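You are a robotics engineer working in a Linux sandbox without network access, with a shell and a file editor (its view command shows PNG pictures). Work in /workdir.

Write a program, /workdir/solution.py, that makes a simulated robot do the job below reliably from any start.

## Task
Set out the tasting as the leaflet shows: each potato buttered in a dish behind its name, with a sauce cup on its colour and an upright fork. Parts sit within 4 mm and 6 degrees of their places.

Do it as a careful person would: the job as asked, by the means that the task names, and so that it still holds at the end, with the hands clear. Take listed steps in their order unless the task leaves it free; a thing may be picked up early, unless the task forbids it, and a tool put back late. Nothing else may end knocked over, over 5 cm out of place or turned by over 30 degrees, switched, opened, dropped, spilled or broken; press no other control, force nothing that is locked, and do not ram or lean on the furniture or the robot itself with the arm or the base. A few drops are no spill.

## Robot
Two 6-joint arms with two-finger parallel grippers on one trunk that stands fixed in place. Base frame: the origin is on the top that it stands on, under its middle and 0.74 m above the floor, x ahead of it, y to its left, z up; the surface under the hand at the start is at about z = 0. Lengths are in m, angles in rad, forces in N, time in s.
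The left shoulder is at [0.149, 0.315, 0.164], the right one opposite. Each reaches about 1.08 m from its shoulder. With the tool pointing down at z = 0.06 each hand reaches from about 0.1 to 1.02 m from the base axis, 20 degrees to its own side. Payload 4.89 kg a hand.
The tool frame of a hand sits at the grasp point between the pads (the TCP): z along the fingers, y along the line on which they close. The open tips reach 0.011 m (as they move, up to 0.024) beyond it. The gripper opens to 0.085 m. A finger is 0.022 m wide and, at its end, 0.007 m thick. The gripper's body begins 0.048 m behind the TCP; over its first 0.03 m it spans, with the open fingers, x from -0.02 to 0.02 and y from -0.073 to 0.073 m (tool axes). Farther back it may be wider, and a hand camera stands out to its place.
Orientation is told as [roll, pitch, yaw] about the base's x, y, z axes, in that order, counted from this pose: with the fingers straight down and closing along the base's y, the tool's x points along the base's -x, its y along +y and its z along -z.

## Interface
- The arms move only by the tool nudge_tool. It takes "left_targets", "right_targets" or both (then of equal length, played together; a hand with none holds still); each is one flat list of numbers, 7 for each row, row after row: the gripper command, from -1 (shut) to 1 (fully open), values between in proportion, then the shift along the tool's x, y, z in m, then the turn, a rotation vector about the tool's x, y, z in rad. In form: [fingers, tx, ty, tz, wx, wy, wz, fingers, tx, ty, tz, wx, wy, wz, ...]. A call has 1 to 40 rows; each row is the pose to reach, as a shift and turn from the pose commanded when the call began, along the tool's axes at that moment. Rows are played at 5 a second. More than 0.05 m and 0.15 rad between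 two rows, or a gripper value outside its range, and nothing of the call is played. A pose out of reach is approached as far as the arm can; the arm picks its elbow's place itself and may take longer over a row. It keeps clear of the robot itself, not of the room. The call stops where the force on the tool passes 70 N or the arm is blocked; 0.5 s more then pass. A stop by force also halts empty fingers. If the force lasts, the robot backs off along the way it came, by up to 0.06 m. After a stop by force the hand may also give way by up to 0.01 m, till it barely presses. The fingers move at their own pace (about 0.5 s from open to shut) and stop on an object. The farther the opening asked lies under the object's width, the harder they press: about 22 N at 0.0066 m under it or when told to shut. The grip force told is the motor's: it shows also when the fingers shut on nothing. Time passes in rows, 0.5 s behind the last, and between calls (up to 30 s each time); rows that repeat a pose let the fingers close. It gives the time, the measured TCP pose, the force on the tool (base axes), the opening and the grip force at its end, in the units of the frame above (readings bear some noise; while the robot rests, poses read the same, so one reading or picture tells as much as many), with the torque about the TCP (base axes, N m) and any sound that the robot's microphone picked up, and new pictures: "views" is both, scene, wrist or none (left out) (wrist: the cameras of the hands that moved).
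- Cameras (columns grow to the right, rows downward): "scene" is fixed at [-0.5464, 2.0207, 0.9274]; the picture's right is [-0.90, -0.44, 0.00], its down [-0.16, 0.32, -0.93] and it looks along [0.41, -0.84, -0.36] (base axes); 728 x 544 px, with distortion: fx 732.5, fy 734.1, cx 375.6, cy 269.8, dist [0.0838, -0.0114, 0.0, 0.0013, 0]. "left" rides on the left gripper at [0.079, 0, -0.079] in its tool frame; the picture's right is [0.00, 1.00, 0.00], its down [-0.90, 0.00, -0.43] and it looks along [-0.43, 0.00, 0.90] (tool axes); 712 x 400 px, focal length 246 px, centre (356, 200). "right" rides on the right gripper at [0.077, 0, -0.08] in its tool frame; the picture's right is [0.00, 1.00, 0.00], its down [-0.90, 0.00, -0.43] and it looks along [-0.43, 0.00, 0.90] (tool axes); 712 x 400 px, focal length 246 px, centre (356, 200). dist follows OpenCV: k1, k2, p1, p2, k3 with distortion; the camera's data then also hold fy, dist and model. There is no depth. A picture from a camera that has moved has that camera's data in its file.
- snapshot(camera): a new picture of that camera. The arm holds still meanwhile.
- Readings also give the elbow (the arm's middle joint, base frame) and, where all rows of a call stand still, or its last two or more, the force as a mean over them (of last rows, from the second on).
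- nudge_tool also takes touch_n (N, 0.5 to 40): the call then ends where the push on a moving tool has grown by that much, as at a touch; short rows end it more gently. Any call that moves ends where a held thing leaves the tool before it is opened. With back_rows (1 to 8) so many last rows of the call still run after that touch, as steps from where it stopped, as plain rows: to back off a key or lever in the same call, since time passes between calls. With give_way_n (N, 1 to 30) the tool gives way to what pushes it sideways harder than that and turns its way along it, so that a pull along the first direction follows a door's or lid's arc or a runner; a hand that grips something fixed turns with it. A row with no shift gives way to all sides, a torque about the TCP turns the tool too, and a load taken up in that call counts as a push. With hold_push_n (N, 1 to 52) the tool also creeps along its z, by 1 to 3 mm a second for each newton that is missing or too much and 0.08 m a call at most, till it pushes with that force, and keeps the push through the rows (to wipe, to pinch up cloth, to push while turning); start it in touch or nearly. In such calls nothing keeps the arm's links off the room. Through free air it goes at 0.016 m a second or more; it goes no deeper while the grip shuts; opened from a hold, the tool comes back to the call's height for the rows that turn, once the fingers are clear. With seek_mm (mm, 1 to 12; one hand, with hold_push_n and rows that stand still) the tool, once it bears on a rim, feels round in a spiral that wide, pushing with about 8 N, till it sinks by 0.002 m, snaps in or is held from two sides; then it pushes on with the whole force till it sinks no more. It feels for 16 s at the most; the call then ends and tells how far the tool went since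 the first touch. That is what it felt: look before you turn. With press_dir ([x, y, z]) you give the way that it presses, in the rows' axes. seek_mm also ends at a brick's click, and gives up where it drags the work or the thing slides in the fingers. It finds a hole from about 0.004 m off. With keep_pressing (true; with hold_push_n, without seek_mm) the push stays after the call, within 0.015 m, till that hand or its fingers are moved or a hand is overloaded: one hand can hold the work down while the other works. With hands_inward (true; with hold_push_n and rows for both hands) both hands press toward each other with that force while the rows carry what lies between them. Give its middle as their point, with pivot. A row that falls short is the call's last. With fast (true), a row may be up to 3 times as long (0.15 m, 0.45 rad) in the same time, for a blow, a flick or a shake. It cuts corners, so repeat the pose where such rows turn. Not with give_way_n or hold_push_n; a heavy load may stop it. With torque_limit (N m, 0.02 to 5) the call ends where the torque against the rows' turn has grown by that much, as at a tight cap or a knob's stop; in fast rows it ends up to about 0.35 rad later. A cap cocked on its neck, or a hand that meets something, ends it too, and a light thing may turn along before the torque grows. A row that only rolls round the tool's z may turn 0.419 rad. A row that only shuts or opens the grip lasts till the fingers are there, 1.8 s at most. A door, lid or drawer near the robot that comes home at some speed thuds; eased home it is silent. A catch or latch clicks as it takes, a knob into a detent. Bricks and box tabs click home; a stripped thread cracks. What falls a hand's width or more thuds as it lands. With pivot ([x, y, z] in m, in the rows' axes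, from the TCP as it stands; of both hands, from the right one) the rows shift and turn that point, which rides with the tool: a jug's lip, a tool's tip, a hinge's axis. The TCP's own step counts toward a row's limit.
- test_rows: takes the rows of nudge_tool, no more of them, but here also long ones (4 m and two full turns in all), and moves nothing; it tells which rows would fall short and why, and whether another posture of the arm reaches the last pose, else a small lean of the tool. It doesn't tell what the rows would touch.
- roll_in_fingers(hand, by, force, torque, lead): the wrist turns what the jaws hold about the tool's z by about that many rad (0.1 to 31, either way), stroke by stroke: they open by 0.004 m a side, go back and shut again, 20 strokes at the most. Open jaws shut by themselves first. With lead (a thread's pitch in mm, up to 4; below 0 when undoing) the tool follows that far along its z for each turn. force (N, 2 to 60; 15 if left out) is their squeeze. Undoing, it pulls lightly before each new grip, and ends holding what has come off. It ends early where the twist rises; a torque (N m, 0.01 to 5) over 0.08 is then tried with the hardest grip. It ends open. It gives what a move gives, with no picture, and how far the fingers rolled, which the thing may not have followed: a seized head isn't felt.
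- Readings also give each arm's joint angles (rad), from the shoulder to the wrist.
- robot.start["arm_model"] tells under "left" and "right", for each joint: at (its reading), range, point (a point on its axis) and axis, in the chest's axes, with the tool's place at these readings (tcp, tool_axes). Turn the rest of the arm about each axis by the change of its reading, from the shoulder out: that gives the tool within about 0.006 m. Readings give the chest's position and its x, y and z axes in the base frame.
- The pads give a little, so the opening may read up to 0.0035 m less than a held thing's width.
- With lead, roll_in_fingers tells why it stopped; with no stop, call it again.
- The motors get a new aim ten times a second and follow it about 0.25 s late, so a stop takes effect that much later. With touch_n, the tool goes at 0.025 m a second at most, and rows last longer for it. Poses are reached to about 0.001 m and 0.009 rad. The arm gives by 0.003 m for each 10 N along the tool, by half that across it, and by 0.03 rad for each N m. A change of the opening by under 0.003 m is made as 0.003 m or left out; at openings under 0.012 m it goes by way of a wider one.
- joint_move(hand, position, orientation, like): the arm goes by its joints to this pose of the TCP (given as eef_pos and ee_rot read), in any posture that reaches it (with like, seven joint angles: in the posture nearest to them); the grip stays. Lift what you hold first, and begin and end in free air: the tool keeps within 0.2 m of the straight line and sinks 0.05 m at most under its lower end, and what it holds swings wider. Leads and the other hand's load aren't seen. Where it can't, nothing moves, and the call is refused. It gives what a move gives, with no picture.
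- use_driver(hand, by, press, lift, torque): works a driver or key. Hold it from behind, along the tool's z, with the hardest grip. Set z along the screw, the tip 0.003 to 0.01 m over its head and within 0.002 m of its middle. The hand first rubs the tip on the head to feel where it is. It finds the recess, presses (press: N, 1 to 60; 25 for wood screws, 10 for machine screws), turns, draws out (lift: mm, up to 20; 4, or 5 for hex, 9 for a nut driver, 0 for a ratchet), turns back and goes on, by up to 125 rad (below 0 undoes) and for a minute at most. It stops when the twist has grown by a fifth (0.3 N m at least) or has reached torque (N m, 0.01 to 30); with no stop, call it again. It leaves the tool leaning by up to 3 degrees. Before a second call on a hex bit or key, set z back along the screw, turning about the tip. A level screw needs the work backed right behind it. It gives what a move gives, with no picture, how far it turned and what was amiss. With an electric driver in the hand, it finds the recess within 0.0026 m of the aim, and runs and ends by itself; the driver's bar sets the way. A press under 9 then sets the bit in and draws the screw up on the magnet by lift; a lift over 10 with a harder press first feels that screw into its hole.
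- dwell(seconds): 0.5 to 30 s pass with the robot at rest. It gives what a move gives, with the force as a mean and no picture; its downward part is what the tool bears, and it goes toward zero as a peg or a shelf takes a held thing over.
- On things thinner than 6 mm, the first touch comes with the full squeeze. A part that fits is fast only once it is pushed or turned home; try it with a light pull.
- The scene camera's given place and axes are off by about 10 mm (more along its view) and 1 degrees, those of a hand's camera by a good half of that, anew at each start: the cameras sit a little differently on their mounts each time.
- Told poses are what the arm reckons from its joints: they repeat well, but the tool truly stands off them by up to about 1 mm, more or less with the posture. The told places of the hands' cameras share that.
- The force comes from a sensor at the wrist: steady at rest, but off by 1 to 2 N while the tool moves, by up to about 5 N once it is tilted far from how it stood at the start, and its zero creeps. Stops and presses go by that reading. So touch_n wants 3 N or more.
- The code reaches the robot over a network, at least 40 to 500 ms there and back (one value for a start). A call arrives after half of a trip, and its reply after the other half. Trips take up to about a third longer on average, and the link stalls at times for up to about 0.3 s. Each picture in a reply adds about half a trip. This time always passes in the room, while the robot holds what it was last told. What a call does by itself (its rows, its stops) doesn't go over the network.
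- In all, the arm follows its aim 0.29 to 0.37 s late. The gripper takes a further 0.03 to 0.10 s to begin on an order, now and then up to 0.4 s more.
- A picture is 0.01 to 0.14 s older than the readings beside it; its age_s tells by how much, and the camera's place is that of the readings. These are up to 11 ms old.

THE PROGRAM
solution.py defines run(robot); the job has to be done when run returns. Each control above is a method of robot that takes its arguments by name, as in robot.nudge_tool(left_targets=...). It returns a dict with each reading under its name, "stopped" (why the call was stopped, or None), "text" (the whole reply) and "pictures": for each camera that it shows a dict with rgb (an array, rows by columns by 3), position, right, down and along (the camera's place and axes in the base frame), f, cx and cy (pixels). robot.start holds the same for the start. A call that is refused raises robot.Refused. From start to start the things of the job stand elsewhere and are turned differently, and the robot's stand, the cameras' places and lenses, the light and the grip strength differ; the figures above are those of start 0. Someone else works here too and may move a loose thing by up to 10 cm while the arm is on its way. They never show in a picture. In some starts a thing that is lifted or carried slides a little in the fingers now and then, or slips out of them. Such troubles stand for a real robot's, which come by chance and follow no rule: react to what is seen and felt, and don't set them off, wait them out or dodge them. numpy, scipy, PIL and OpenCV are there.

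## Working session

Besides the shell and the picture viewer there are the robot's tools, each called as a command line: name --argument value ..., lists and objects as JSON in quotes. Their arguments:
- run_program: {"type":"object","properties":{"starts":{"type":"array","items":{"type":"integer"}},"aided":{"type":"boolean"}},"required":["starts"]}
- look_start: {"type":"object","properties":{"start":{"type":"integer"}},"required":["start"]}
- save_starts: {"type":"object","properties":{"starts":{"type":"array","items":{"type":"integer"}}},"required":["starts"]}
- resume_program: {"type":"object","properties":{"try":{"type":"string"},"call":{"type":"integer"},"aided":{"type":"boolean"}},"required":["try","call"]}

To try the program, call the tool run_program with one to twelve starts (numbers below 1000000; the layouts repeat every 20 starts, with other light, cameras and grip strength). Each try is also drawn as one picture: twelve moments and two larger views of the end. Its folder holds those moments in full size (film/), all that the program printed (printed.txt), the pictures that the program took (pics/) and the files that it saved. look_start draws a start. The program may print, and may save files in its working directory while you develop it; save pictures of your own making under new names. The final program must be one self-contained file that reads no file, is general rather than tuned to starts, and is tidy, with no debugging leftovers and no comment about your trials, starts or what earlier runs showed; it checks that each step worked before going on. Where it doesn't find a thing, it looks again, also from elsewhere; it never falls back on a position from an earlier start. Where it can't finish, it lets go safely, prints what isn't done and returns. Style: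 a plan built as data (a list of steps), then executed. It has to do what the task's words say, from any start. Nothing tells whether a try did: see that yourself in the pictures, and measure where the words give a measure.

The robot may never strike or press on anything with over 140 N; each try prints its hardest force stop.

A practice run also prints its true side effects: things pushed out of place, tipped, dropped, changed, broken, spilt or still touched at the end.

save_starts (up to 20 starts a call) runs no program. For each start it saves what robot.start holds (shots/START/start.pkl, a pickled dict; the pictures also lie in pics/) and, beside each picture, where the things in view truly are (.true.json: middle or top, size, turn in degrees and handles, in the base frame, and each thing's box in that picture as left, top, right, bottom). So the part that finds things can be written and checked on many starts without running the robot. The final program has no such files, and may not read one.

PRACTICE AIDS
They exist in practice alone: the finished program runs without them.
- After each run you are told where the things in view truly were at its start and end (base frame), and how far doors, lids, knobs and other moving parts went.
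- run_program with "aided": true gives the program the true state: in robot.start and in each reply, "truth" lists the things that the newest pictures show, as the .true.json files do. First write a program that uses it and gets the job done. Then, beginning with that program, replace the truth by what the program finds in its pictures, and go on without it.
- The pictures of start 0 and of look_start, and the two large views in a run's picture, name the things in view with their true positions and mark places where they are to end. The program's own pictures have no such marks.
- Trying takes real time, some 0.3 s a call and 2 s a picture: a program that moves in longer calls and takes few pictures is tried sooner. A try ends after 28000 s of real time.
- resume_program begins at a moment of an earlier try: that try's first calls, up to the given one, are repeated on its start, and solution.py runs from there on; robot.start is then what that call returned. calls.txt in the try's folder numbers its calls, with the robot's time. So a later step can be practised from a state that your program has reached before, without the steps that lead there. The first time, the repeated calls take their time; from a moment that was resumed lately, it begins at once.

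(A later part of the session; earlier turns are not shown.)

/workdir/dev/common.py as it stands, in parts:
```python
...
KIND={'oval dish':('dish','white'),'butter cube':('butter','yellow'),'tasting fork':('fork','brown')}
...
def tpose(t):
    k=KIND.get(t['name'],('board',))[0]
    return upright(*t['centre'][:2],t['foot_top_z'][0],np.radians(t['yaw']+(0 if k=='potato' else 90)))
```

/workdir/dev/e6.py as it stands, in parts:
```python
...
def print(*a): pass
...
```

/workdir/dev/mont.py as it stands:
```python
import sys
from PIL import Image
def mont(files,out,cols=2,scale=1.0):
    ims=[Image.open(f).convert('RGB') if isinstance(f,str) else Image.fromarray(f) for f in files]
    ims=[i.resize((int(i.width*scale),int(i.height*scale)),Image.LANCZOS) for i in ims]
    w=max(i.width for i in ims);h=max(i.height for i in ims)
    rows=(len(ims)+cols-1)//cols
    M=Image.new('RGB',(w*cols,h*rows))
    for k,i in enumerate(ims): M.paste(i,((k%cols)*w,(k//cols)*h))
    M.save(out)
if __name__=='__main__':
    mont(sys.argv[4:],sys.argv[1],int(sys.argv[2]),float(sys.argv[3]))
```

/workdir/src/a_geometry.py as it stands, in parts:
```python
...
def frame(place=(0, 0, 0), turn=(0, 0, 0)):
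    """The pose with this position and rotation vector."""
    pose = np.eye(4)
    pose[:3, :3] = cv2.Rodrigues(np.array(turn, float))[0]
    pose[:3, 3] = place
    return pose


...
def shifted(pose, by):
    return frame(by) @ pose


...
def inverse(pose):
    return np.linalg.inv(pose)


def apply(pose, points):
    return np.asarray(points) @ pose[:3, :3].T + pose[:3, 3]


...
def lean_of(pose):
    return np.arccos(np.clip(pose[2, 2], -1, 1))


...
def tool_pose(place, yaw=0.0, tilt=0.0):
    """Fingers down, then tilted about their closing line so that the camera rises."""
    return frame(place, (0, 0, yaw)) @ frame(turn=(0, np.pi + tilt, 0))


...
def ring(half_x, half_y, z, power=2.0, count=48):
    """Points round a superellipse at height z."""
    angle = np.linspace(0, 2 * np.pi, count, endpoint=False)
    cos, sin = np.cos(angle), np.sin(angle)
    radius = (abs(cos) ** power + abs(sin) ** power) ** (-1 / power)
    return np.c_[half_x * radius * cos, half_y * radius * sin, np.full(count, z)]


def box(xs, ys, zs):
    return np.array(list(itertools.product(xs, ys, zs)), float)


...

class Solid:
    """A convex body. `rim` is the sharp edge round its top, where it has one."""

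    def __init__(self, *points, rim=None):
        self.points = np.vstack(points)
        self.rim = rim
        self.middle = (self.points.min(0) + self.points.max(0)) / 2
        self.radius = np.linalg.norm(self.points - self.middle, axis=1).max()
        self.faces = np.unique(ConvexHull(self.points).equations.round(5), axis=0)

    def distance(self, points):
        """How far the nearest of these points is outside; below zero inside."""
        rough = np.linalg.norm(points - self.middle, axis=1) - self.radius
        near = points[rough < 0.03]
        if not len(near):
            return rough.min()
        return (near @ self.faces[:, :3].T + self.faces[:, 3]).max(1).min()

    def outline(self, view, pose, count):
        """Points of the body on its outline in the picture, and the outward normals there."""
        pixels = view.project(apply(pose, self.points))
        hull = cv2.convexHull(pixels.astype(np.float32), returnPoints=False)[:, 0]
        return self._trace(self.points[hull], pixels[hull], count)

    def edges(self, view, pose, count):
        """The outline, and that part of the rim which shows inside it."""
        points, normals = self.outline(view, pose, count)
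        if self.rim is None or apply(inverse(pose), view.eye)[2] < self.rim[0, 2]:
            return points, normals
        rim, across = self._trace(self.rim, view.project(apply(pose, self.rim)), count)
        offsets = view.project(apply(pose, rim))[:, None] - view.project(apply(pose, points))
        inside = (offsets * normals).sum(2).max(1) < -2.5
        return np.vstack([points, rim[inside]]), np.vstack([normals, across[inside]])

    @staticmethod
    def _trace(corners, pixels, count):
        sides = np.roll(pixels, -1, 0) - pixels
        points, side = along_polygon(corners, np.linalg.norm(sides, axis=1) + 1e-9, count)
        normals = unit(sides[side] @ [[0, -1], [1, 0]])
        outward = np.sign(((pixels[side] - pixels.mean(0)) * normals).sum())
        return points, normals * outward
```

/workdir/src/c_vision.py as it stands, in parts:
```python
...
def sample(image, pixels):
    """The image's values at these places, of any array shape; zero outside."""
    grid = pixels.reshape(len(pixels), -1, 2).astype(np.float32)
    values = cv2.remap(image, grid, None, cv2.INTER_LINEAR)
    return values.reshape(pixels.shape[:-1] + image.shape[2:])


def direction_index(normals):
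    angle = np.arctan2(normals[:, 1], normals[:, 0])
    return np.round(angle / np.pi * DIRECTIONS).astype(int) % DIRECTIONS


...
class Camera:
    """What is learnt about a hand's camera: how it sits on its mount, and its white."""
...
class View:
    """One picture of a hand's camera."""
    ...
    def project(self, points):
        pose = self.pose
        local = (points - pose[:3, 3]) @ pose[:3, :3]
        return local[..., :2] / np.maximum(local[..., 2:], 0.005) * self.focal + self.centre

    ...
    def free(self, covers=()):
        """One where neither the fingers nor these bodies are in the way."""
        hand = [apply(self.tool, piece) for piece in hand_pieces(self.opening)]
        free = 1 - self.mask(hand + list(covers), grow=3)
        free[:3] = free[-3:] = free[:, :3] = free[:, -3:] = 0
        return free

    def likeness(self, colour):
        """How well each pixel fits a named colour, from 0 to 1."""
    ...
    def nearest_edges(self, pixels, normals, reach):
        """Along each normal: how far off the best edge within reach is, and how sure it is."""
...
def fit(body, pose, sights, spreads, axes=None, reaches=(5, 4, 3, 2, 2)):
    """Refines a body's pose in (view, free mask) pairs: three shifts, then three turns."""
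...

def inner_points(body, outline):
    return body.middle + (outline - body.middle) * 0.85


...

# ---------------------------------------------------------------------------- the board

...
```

```bash
cd /workdir && grep -v " to \[" runs/008_start3/out.txt | cut -c1-200 | head -50; head -c 1200 runs/005_start2/calls.txt
```

```text
cup (40.2, 37.1) 40.9/0.8>39.9/9.3 41.3/0.1>39.9/7.0 40.9/1.8>39.9/9.9 41.3/0.6>39.9/7.0 40.9/1.5>39.9/9.7 41.3/0.9>39.9/8.1 40.9/0.9>39.9/9.6 41.3/0.6>39.9/7.1 40.9/1.4>39.9/7.2 40.9/1.2>39.9/9.6 41.
butter (16.1, 16.1) 16.8/0.7>16.8/0.8 16.5/2.4>16.5/1.8 16.8/1.1>16.8/0.5 16.5/2.0>16.5/1.7 16.8/1.4>16.8/1.4 16.5/1.8>16.5/2.1 16.8/1.1>16.8/0.8 16.5/2.4>16.5/2.3 16.8/0.4>16.8/0.5 16.5/2.2>16.5/2.2 
cup (39.7, 39.7) 40.9/2.0>40.9/1.4 40.9/2.5>40.9/2.5 40.9/1.2>40.9/1.3 40.9/2.1>40.9/2.2 41.9/0.1!>39.6/0.4 40.3/0.1>40.3/0.1 40.3/0.0>40.3/0.0 40.3/0.1>40.3/0.1 40.3/0.2>40.3/0.1 40.3/0.0>40.3/0.2 40
butter (16.8, 13.7) 16.8/0.6>15.8/8.5 16.8/1.0>15.8/8.5 16.8/0.7>15.8/7.8 16.8/1.1>15.8/7.8 16.8/0.8>15.8/8.7 16.8/1.0>15.8/8.4 16.8/0.8>15.8/7.6 16.8/0.9>15.8/8.5 16.8/0.7>15.8/8.2 16.8/1.3>15.8/7.9 
1 2.0 s nudge_tool
2 3.8 s nudge_tool
3 6.3 s nudge_tool
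4 6.6 s snapshot
5 8.5 s nudge_tool
6 8.8 s snapshot
7 10.3 s nudge_tool
8 11.8 s nudge_tool
9 13.6 s nudge_tool
10 15.4 s nudge_tool
11 19.3 s nudge_tool
12 19.6 s snapshot
13 24.0 s nudge_tool
14 24.3 s snapshot
15 25.8 s nudge_tool
16 27.5 s nudge_tool
17 27.8 s snapshot
18 31.1 s nudge_tool
19 31.4 s snapshot
20 33.2 s nudge_tool
21 33.5 s snapshot
22 35.0 s nudge_tool
23 36.8 s nudge_tool
24 40.2 s nudge_tool
25 40.5 s snapshot
26 44.6 s nudge_tool
27 44.9 s snapshot
28 46.4 s nudge_tool
29 48.1 s nudge_tool
30 48.4 s snapshot
31 52.0 s nudge_tool
32 52.3 s snapshot
33 54.2 s nudge_tool
34 54.5 s snapshot
35 56.0 s nudge_tool
36 57.7 s nudge_tool
37 61.2 s nudge_tool
38 61.5 s snapshot
39 65.8 s nudge_tool
40 66.1 s snapshot
41 67.6 s nudge_tool
42 69.3 s nudge_tool
43 69.6 s snapshot
44 72.7 s nudge_tool
45 73.0 s snapshot
46 74.9 s nudge_tool
47 75.2 s snapshot
48 76.7 s nudge_tool
49 78.4 s nudge_tool
50 81.3 s nudge_tool
51 81.6 s snapshot
52 85.9 s nudge_tool
53 86.2 s snapshot
54 87.7 s nudge_tool
55 89.4 s nudge_tool
56 89.7 s snapshot
57 91.8 s nudge_tool
58 94.1 s nudge_tool
59 94.4 s snapshot
60 96.3 s nudge_to
```

```bash
cd /workdir && cat dev/e2.py; python - <<'E'
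import pickle,numpy as np
s=pickle.load(open('shots/0/start.pkl','rb'))
print({k:v for k,v in s.items() if k not in('pictures','text')})
for i in range(20):
    s=pickle.load(open(f'shots/{i}/start.pkl','rb')); print(i,s['left_eef_pos'],s['right_eef_pos'],s['left_ee_rot'],s['right_ee_rot'])
E
```

```text
def look(A,t,dist,yaw,pitch,tag,roll=0):
    R=rpy(roll,pitch,yaw)
    d=R@np.array([-0.30,0,0.954])
    cam=np.array(t)-d*dist
    p=cam-R@np.array([0.079,0,-0.079])
    A.go((p,R)); A.snap(tag)
def run(robot):
    L=Arm(robot,'left'); R=Arm(robot,'right')
    T=robot.start['truth']
    B=np.array([t for t in T if 'board' in t['name']][0]['centre']); B[2]=0.024
    F=sorted([t['centre'] for t in T if 'fork' in t['name']],key=lambda c:-c[1]); F=[np.array(f) for f in F]; F.append(2*F[2]-F[1])
    G=np.array([t for t in T if 'green' in t['name']][0]['centre'])
    D=[np.array(t['centre']) for t in T if 'dish' in t['name']]
    try:
        L.go(([0.42,0.42,0.3],rpy(0,0,0)))
        R.go(([0.42,-0.35,0.3],rpy(0,0,0)))
        for A,home in((L,[0.42,0.42,0.3]),(R,[0.5,-0.45,0.3])):
            for yaw,pitch,dist in ((0,0.3,0.3),(0,0.3,0.2),(0,-0.2,0.24),(0.8,0.2,0.24),(1.57,0.3,0.26),(-0.8,0.1,0.24),(-1.57,0.3,0.26)):
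                look(A,B,dist,yaw,pitch,'board')
            A.go((home,rpy(0,0,0)))
        for f in F:
            for yaw in (1.57,-1.57):
                for roll in (0,-0.3):
                    Q=Rot.from_euler('x',roll).as_matrix()@rpy(0,0,yaw)
                    print('L fork',f,yaw,roll,L.test(([0.35,0,0.2],Q),([f[0],f[1],0.15],Q),([f[0],f[1],0.06],Q))['text'])
        for f in [G]+D:
            for pitch in (0,0.25,0.45,0.7):
                Q=rpy(0,pitch,0)
                print('L',f,pitch,L.test(([f[0],f[1],0.12],Q),([f[0],f[1],0.03],Q))['text'])
        look(L,np.mean(D,0),0.3,0,0.3,'ltray'); look(L,np.mean(D,0),0.2,0,0.6,'ltray')
        L.go(([0.42,0.42,0.3],rpy(0,0,0)))
        look(R,F[2]+[0.12,0,-0.03],0.3,0,0.4,'rtray')
    finally: dump()
{'stopped': None, 'clock': 0.0, 'left_eef_pos': [0.4684, 0.5902, 0.2919], 'left_ee_rot': [0.0, 0.0, 0.0], 'left_ft_force': [0.0, 0.0, 0.0], 'left_ft_torque': [0.0, 0.0, 0.0], 'left_opening': 0.0851, 'left_grasp_force': 0.1, 'left_joint angles': [-0.703, -0.159, 0.0, 1.859, 1.698, 1.571, -0.703], 'left_elbow': [0.0129, 0.371, 0.584], 'right_eef_pos': [0.5128, -0.2276, 0.2619], 'right_ee_rot': [0.0, 0.0, 0.0], 'right_ft_force': [0.0, 0.0, 0.0], 'right_ft_torque': [0.0, 0.0, 0.0], 'right_opening': 0.0851, 'right_grasp_force': 0.0, 'right_joint angles': [0.126, -0.023, 0.0, 1.812, 1.789, 1.571, 0.126], 'right_elbow': [0.0499, -0.414, 0.5889], 'chest position': [-0.0, 0.0001, 0.1641], 'chest axes': [[1.0, 0.0, 0.0], [0.0, 1.0, 0.0], [0.0, 0.0, 1.0]], 'arm_model': {'left': {'at': [-0.70337, -0.159, 0.0, 1.8579, 1.69908, 1.5708, -0.70337], 'range': [[-2.96706, 2.96706], [-1.65806, 1.95477], [0.0, 0.0], [0.03491, 2.86234], [-1.15192, 4.76475], [-2.96706, 2.96706], [-3.05433, 3.05433]], 'point': [[0.06, 0.42, 0.0], [0.1492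, 0.3147, 0.0], [0.1492, 0.3147, 0.0], [0.0132, 0.3711, 0.4197], [0.3097, 0.6226, 0.3696], [0.3918, 0.5257, 0.3696], [0.4681, 0.5904, 0.2696]], 'axis': [[0.0, 0.0, -1.0], [-0.6467, 0.7627, 0.0], [0.0, 0.0, 0.0], [-0.6467, 0.7627, 0.0], [0.6467, -0.7627, 0.0], [0.7627, 0.6467, 0.0002], [-0.0002, -0.0001, 1.0]], 'slides': [False, False, False, False, False, False, False], 'tcp': [0.4682, 0.5904, 0.1276], 'tool_axes': [[-1.0, 0.0, -0.0002], [0.0, 1.0, 0.0001], [0.0002, 0.0001, -1.0]]}, 'right': {'at': [0.12584, -0.02234, 0.0, 1.81165, 1.78966, 1.57062, 0.12549], 'range': [[-2.96706, 2.96706], [-1.65806, 1.95477], [0.0, 0.0], [0.03491, 2.86234], [-1.15192, 4.76475], [-2.96706, 2.96706], [-3.05433, 3.05433]], 'point': [[0.06, -0.42, 0.0], [0.0427, -0.2831, 0.0], [0.0427, -0.2831, 0.0], [0.0497, -0.4142, 0.4249], [0.4294, -0.3662, 0.34], [0.4134, -0.2402, 0.34], [0.5127, -0.2277, 0.24]], 'axis': [[0.0, 0.0, 1.0], [-0.1255, 0.9921, 0.0], [0.0, 0.0, 0.0], [-0.1255, 0.9921, 0.0], [0.1255, -0.9921, 0.0], [-0.9921, -0.1255, -0.0004], [0.0004, 0.0002, -1.0]], 'slides': [False, False, False, False, False, False, False], 'tcp': [0.5127, -0.2276, 0.098], 'tool_axes': [[-1.0, -0.0003, -0.0004], [-0.0003, 1.0, 0.0002], [0.0004, 0.0002, -1.0]]}}}
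0 [0.4684, 0.5902, 0.2919] [0.5128, -0.2276, 0.2619] [0.0, 0.0, 0.0] [0.0, 0.0, 0.0]
1 [0.5491, 0.1148, 0.3479] [0.5864, -0.3956, 0.3263] [0.0, 0.0, 0.0] [-0.002, 0.0, 0.0]
2 [0.5484, 0.1175, 0.2814] [0.5372, -0.2856, 0.3261] [0.0, 0.002, 0.0] [0.0, -0.002, 0.0]
3 [0.5366, 0.1644, 0.3073] [0.5471, -0.2705, 0.2727] [-0.002, -0.002, 0.0] [0.0, 0.0, 0.0]
4 [0.4696, 0.3067, 0.2457] [0.5429, -0.1421, 0.277] [0.0, 0.0, 0.0] [0.0, 0.0, 0.0]
5 [0.5402, 0.1517, 0.3013] [0.6362, -0.4625, 0.311] [0.0, 0.0, 0.0] [0.0, -0.002, -0.002]
6 [0.5455, 0.1317, 0.2929] [0.5024, -0.2488, 0.3177] [0.0, -0.002, 0.0] [0.0, -0.002, 0.0]
7 [0.5366, 0.1656, 0.2821] [0.5993, -0.294, 0.3177] [0.0, 0.0, 0.002] [0.0, -0.002, 0.0]
8 [0.5442, 0.1368, 0.2519] [0.5533, -0.3749, 0.3134] [0.0, 0.0, 0.002] [-0.003, -0.004, 0.004]
9 [0.4375, 0.5286, 0.2853] [0.6162, -0.4446, 0.2596] [-0.002, -0.001, -0.003] [0.0, 0.002, 0.0]
10 [0.5445, 0.1358, 0.3048] [0.5, -0.2559, 0.2614] [0.0, -0.002, 0.0] [0.0, -0.002, -0.001]
11 [0.5379, 0.1607, 0.3284] [0.54, -0.3672, 0.2508] [0.0, 0.0, 0.0] [-0.002, -0.002, 0.0]
12 [0.5487, 0.1167, 0.3231] [0.5935, -0.3609, 0.3074] [0.0, 0.0, 0.0] [0.0, 0.0, -0.002]
13 [0.538, 0.1614, 0.248] [0.6222, -0.285, 0.32] [0.0, 0.0, 0.0] [-0.002, 0.002, -0.002]
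14 [0.5738, 0.2255, 0.2535] [0.5641, -0.2861, 0.3044] [0.0, 0.0, 0.0] [0.0, 0.002, 0.0]
15 [0.5248, 0.1979, 0.3381] [0.6249, -0.4298, 0.2488] [0.0, 0.0, 0.0] [0.0, 0.0, 0.0]
16 [0.5314, 0.18, 0.2447] [0.5236, -0.2005, 0.254] [0.0, 0.0, 0.0] [0.0, -0.002, 0.002]
17 [0.5201, 0.2101, 0.3094] [0.5439, -0.3009, 0.2512] [0.0, -0.002, 0.0] [0.0, 0.0, 0.0]
18 [0.3488, 0.8531, 0.3297] [0.5391, -0.1563, 0.2973] [0.0, 0.0, 0.0] [0.0, 0.0, 0.0]
19 [0.5457, 0.1316, 0.2823] [0.6184, -0.3103, 0.2853] [-0.002, 0.0, 0.004] [0.002, 0.0, 0.0]
```

```bash
cd /workdir && df -h . | tail -1 && ls runs/005_start2/pics | head -4 && du -sh runs/005_start2/pics && python - <<'E'
import re
s=open('src/a_geometry.py').read()
old=s[s.index('class Solid:'):s.index('    @staticmethod')]
new='''class Solid:
    """A convex body. `rim` is the sharp edge round its top; `spikes` stand out of it."""

    def __init__(self, *points, rim=None, spikes=()):
        self.points = np.vstack(points)
        self.rim, self.spikes = rim, spikes
        self.low, self.high = self.points.min(0), self.points.max(0)
        self.middle = (self.low + self.high) / 2
        self.faces = np.unique(ConvexHull(self.points).equations.round(5), axis=0)

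    def distance(self, points):
        """About how far the nearest of these points is outside; below zero inside."""
        rough = np.maximum(self.low - points, points - self.high).max(1)
        near = points[rough < 0.02]
        if not len(near):
            return rough.min()
        return (near @ self.faces[:, :3].T + self.faces[:, 3]).max(1).min()

    def outline(self, view, pose, count):
        """Points of the body on its outline in the picture, and the outward normals there."""
        pixels = view.project(apply(pose, self.points))
        hull = cv2.convexHull(pixels.astype(np.float32), returnPoints=False)[:, 0]
        return self._trace(self.points[hull], pixels[hull], count)

    def edges(self, view, pose, count):
        """The outline, that of the spikes, and that part of the rim which shows inside it."""
        points, normals = self.outline(view, pose, count)
        edges = [(points, normals)] + [s.outline(view, pose, count // 4) for s in self.spikes]
        if self.rim is not None and apply(inverse(pose), view.eye)[2] > self.rim[0, 2]:
            rim, across = self._trace(self.rim, view.project(apply(pose, self.rim)), count)
            offsets = view.project(apply(pose, rim))[:, None] - view.project(apply(pose, points))
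            inside = (offsets * normals).sum(2).max(1) < -2.5
            edges.append((rim[inside], across[inside]))
        return tuple(np.vstack(part) for part in zip(*edges))

'''
open('src/a_geometry.py','w').write(s.replace(old,new))
E
cat > src/b_things.py <<'E'
def spindle(*sections, count=32):
    """Rings round the z axis, each given by its radius and height."""
    return [ring(radius, radius, z, count=count) for radius, z in sections]


def potato_body(levels, count):
    heights = np.sin(np.linspace(-1.35, 1.35, levels))
    girths = (1 - abs(heights) ** 2.8) ** (1 / 2.8)
    return Solid(*[ring(0.0378 * girth, 0.0216 * girth, 0.0175 + 0.018 * height, 2.7, count)
                   for height, girth in zip(heights, girths)])


def fork_body(*foot):
    tines = [Solid(box((-0.001, 0.001), (y - 0.001, y + 0.001), (0.066, 0.094)))
             for y in (-0.0055, 0, 0.0055)]
    return Solid(*spindle(*foot, (0.006, 0.048), (0.0045, 0.05), count=16), spikes=tines)


# ---------------------------------------------------------------------------- the kit

# Hue from and to (degrees), and saturation from and to, under white light.
COLOURS = {
    "white": (0, 360, -1.0, 0.25),
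    "orange": (12, 38, 0.35, 2.0),
    "green": (70, 150, 0.2, 2.0),
    "pink": (310, 348, 0.3, 2.0),
    "russet": (14, 34, 0.35, 2.0),
    "red": (-15, 11, 0.4, 2.0),
    "gold": (37, 58, 0.45, 2.0),
    "purple": (250, 305, 0.3, 2.0),
    "yellow": (38, 68, 0.2, 0.8),
    "brown": (-5, 30, 0.25, 2.0),
}

# The board, from its left column to its right one.
COLUMNS = (0.126, 0.042, -0.042, -0.126)
NAMES = ("russet", "red", "gold", "purple")
SAUCES = ("orange", "white", "green", "pink")
BOARD_TOP, PAN_FLOOR = 0.024, 0.004
HOLE_X, HOLE_RADIUS = 0.097, 0.0063
SPOT_X, SPOT_Z, SPOT_RADIUS, WELL_RADIUS = -0.060, 0.0163, 0.016, 0.0195

TABLE = Solid(box((-1, 1), (-1.5, 1.5), (-0.2, 0)))
BOARD = Solid(box((-0.1175, 0.1175), (-0.175, 0.175), (0, BOARD_TOP)))
RACK = Solid(box((-0.018, 0.018), (-0.09, 0.09), (0, 0.024)))
# The room that the leaflet may take up, leaning back from the board's far edge.
LEAFLET = Solid(box((0.1175, 0.4), (-0.33, 0.25), [0]), box((0.235, 0.4), (-0.33, 0.25), [0.225]))


@dataclass(frozen=True, eq=False)
class Kind:
    name: str
    body: Solid             # what shows of it while it stands
    bulk: Solid             # what the hand has to keep off
    symmetry: int           # so many turns about its axis look alike
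    width: float            # the opening at which the pads begin to touch it
    soft: bool
    grip_z: float           # where the pads take it
    free_z: float           # how low the fingertips may go beside it, in its seat
    seat_x: float
    seat_z: float
    lane_x: float           # it is carried across the board along this line
    hold: tuple = (0, 0.15)  # the best yaw and tilt for the hand
    lying: Solid = None     # what shows of it when it has fallen over, if it can

    @property
    def round(self):
        return self.symmetry > 4


DISH_RIM = ring(0.0486, 0.0288, 0.0164, 3.0)
DISH_BODY = Solid(DISH_RIM, ring(0.042, 0.024, 0, 3.0), rim=DISH_RIM)
BUTTER_RIM = box((-0.0083, 0.0083), (-0.0083, 0.0083), [0.0165])[[0, 1, 3, 2]]
BUTTER_BODY = Solid(BUTTER_RIM, BUTTER_RIM * [1, 1, 0], rim=BUTTER_RIM)
CUP_RIM = ring(0.0208, 0.0208, 0.0338)
CUP_BODY = Solid(CUP_RIM, ring(0.0173, 0.0173, 0), rim=CUP_RIM)

DISH = Kind("dish", DISH_BODY, DISH_BODY, symmetry=2, width=0.0576, soft=False,
            grip_z=0.0164, free_z=0.007, seat_x=0.025, seat_z=0.020, lane_x=0.025)
POTATO = Kind("potato", potato_body(13, 36), potato_body(7, 16), symmetry=2, width=0.0434,
              soft=True, grip_z=0.02, free_z=0.0145, seat_x=0.025, seat_z=0.0245, lane_x=-0.08)
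BUTTER = Kind("butter cube", BUTTER_BODY, BUTTER_BODY, symmetry=4, width=0.0168, soft=True,
              grip_z=0.013, free_z=0.008, seat_x=0.025, seat_z=0.053, lane_x=-0.097)
CUP = Kind("sauce cup", CUP_BODY, CUP_BODY, symmetry=12, width=0.0403, soft=True,
           grip_z=0.03, free_z=0.015, seat_x=SPOT_X, seat_z=0.016, lane_x=SPOT_X, lying=CUP_BODY)
FORK = Kind("fork", fork_body((0.006, 0.016)), Solid(*spindle((0.007, 0), (0.007, 0.094), count=8)),
            symmetry=2, width=0.012, soft=False, grip_z=0.04, free_z=0.023, seat_x=HOLE_X,
            seat_z=0.008, lane_x=0.045, hold=(np.pi / 2, 0.75),
            lying=fork_body((0.0045, 0), (0.006, 0.002)))


@dataclass(frozen=True)
class Seat:
    """A place on the board."""
    kind: Kind
    column: int

    @property
    def colour(self):
        return {DISH: "white", POTATO: NAMES[self.column], BUTTER: "yellow",
                CUP: SAUCES[self.column], FORK: "brown"}[self.kind]

    def pose(self, board):
        return board @ frame((self.kind.seat_x, COLUMNS[self.column], self.kind.seat_z))

    def __str__(self):
        return f"the {self.kind.name} at {NAMES[self.column].upper()}"


@dataclass(eq=False)
class Thing:
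    kind: Kind
    colour: str
    pose: np.ndarray = None     # where it was last
    lost: bool = True           # it is not known to be there
    seat: Seat = None           # the place that it has been chosen for

    def body(self, pose):
        return self.kind.lying if self.kind.lying and lean_of(pose) > 0.6 else self.kind.body

    @property
    def middle(self):
        return apply(self.pose, self.kind.bulk.middle)

    @property
    def points(self):
        return apply(self.pose, self.kind.bulk.points)

    def __str__(self):
        return f"the {self.colour} {self.kind.name}"


# ---------------------------------------------------------------------------- the hand

WIDE_OPEN = 0.085
PAD_HALF_WIDTH = 0.011
TO_WRIST = 0.242
CAMERA_PLACE = np.array([0.079, 0, -0.079])
LINE_OF_SIGHT = np.array([-0.3, 0, 0.954])


def tip_length(opening):
    """How far the fingertips reach beyond the TCP; they swing forward as they close."""
    return np.sqrt(0.057 ** 2 - (opening / 2 - 0.0055) ** 2) - 0.0324


def finger_pieces(opening):
    """The fingers as convex pieces in the tool frame, each given by eight corners."""
    tip, pad = tip_length(opening), opening / 2
    sections = [(PAD_HALF_WIDTH, pad, pad + 0.007, tip),
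                (PAD_HALF_WIDTH, pad, pad + 0.015, tip - 0.038),
                (0.018, pad, pad + 0.024, tip - 0.044),
                (0.02, pad - 0.004, pad + 0.036, tip - 0.06),
                (0.02, 0.0, 0.073, -0.085)]
    cuts = [box((-x, x), (inner, outer), [z]) for x, inner, outer, z in sections]
    finger = [np.vstack(pair) for pair in zip(cuts, cuts[1:])]
    return finger + [piece * [1, -1, 1] for piece in finger]


def filled(corners, count=6):
    """A grid of points through a piece with eight corners."""
    share = np.c_[np.linspace(1, 0, count), np.linspace(0, 1, count)]
    return np.kron(np.kron(share, share), share) @ corners


HAND_BACK = np.vstack([
    filled(box((-0.02, 0.02), (-0.03, 0.03), (-0.078, -0.048))),
    filled(box((-0.02, 0.02), (-0.035, 0.035), (-0.03, 0.015)) + CAMERA_PLACE),
    *spindle(*[(0.04 if z > -0.15 else 0.05, z) for z in np.arange(-0.08, -0.3, -0.015)], count=20)])


def hand_points(opening):
    """Points all over the fingers, palm, camera and wrist, in the tool frame."""
    return np.vstack([HAND_BACK, *map(filled, finger_pieces(opening))])


def gaze(point, yaw, tilt, distance):
    """The tool pose from which the camera sees this point clear of the fingers."""
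    return tool_pose(point, yaw, tilt) @ frame(-CAMERA_PLACE - LINE_OF_SIGHT * distance)


E
python - <<'E'
s=open('/workdir/src/c_vision.py').read()
s=s.replace('hand_pieces','finger_pieces')
old=s[s.index('def inner_points'):s.index('# ---------------------------------------------------------------------------- the board')]
new='''def skin_points(body, view, pose, count):
    """Points of the body that show just inside its outline."""
    return apply(pose, body.middle + (body.outline(view, pose, count)[0] - body.middle) * 0.85)


def showing(body, pose, view, free):
    """The share of the body's outline that is in plain view."""
    return sample(free, view.project(apply(pose, body.outline(view, pose, 40)[0]))).mean()


def agreement(body, colour, pose, view, free):
    """How well a picture bears out a body of this colour at this pose, from 0 to 1."""
    points, normals = body.edges(view, pose, 80)
    pixels = view.project(apply(pose, points))
    seen = sample(free, pixels) > 0.99
    if seen.mean() < 0.25:
        return 0.0
    offsets, sure = view.nearest_edges(pixels[seen], normals[seen], 2.5)
    edges = np.mean(sure * np.exp(-(offsets / 1.5) ** 2))
    skin = view.project(skin_points(body, view, pose, 40))
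    tint = np.average(sample(view.likeness(colour), skin), weights=sample(free, skin) + 1e-6)
    return float(edges * min(1.0, tint / 0.6) * min(1.0, 0.6 + 0.6 * seen.mean()))


def lookup(image, pixels, *layer):
    columns = np.clip(pixels[..., 0].round().astype(int), 0, image.shape[-1] - 1)
    rows = np.clip(pixels[..., 1].round().astype(int), 0, image.shape[-2] - 1)
    return image[(*layer, rows, columns)]


TILE = 0.03
SHIFTS = box(*[np.linspace(-TILE / 2, TILE / 2, 17)] * 2, [0])


def slide(body, colour, guess, view, free):
    """Slides a guessed pose over the tile round it; gives the best score and its pose."""
    points, normals = body.edges(view, guess, 32)
    pixels = view.project(apply(guess, points) + SHIFTS[:, None])
    seen = lookup(free, pixels)
    edges = (lookup(view.edge_maps, pixels, direction_index(normals)) * seen).sum(1)
    skin = view.project(skin_points(body, view, guess, 12) + SHIFTS[:, None])
    bare = lookup(free, skin)
    tint = (lookup(view.likeness(colour), skin) * bare).sum(1) / (bare.sum(1) + 0.5)
    scores = edges / np.maximum(seen.sum(1), 0.75 * len(points)) * np.minimum(1, tint / 0.6)
    return scores.max(), shifted(guess, SHIFTS[scores.argmax()])


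def white_of(views):
    """The colour in which grey things, such as the pans and the leaflet, appear."""
    pixels = np.vstack([view.rgb[::3, ::3].reshape(-1, 3) for view in views])
    pixels = pixels[(pixels.max(1) > 0.3) & (pixels.max(1) < 0.92)]
    tints = pixels / pixels.max(1, keepdims=True)
    return np.median(tints[tints.min(1) >= np.quantile(tints.min(1), 0.75)], axis=0)


'''
open('/workdir/src/c_vision.py','w').write(s.replace(old,new))
E
cat > dev/t8.py <<'E'
from common import *
import json,collections
S=collections.defaultdict(list)
for s in range(20):
    st=pickle.load(open(f'shots/{s}/start.pkl','rb'))
    for side in('left','right'):
        cam=Camera(); v=View(st['pictures'][side],cam,tool_pose(st[side+'_eef_pos']),.085); cam.white=white_of([v]); free=v.free()
        j=json.load(open(glob.glob(f'shots/{s}/pics/*{side}.true.json')[0])); j=j if isinstance(j,list) else j['things']
        hsv=cv2.cvtColor((cv2.GaussianBlur(v.rgb,(0,0),1)/cam.white).astype(np.float32),cv2.COLOR_RGB2HSV)
        for t in j:
            if t['name'] not in KIND: continue
            k,c=KIND[t['name']]; K=globals()[k.upper()]; P=tpose(t)
            if showing(K.body,P,v,free)<.95: continue
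            sc,P=slide(K.body,c,P,v,free); P=fit(K.body,P,[(v,free)],[.003]*3+[0,0,.05]); a=agreement(K.body,c,P,v,free)
            x=lookup(hsv.transpose(2,0,1),v.project(skin_points(K.body,v,P,40)),slice(None)); x[0]=(x[0]+140)%360-140
            S[k,c].append((s,*np.median(x,1),a))
        if side=='right': print(s,cam.white,end='; ')
print()
for k,x in S.items(): print(k,' '.join(f'{s}:{h:.0f}/{sa:.2f}/{a:.2f}' for s,h,sa,va,a in x))
E
python dev/t8.py
```

```text
/dev/vda        252G  1.7G   80G   3% /
000_left.json
000_left.png
000_right.json
000_right.png
40M	runs/005_start2/pics
0 [1.   0.91 0.92]; 1 [1.   0.86 0.83]; 2 [1.   0.9  0.92]; 3 [1.  0.9 0.9]; 4 [0.93 0.92 1.  ]; 5 [1.   0.84 0.8 ]; 6 [1.   0.89 0.96]; 7 [1.   0.91 0.94]; 8 [1.   0.87 0.84]; 9 [1.   0.91 0.95]; 10 [1.   0.93 0.96]; 11 [1.   0.9  0.96]; 12 [0.95 0.92 1.  ]; 13 [1.   0.9  0.91]; 14 [1.   0.9  0.93]; 15 [1.   0.87 0.82]; 16 [1.   0.92 0.95]; 17 [1.  0.9 0.9]; 18 [0.96 0.9  1.  ]; 19 [1.   0.88 0.9 ]; 
('cup', 'white') 0:67/0.06/0.67 1:150/0.08/0.84 2:146/0.09/0.69 3:187/0.15/0.94 4:148/0.03/0.83 5:178/0.13/0.78 6:156/0.08/0.80 7:147/0.04/0.83 8:91/0.07/0.83 9:186/0.10/0.70 10:169/0.07/0.76 11:117/0.07/0.83 12:148/0.07/0.83 13:162/0.06/0.83 15:168/0.03/0.84 16:162/0.08/0.75 17:174/0.04/0.72 18:189/0.11/0.88 19:191/0.06/0.87
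('dish', 'white') 0:46/0.05/0.77 0:46/0.04/0.49 4:212/0.06/0.82 9:202/0.14/0.91 9:204/0.15/0.64 15:209/0.07/0.81 17:207/0.05/0.73 18:205/0.15/0.80 18:205/0.15/0.78 18:204/0.15/0.89
('potato', 'russet') 0:26/0.52/0.97 1:26/0.50/0.81 2:25/0.45/0.97 6:26/0.43/0.98 8:29/0.30/0.49 10:26/0.48/0.90 11:26/0.47/0.83 16:26/0.50/0.97 18:25/0.47/0.98
('potato', 'gold') 0:41/0.61/0.94 2:42/0.57/0.97 6:44/0.56/0.97 8:45/0.52/0.96 10:43/0.58/0.93 16:43/0.59/0.95 18:42/0.59/0.96
('butter', 'yellow') 0:49/0.39/0.84 6:55/0.29/0.88 11:53/0.30/0.87 16:50/0.36/0.85 16:51/0.37/0.89 18:51/0.34/0.87
('cup', 'orange') 9:21/0.33/0.88 18:26/0.67/0.89
('cup', 'pink') 9:-39/0.48/0.96
('cup', 'green') 18:114/0.43/0.85
```

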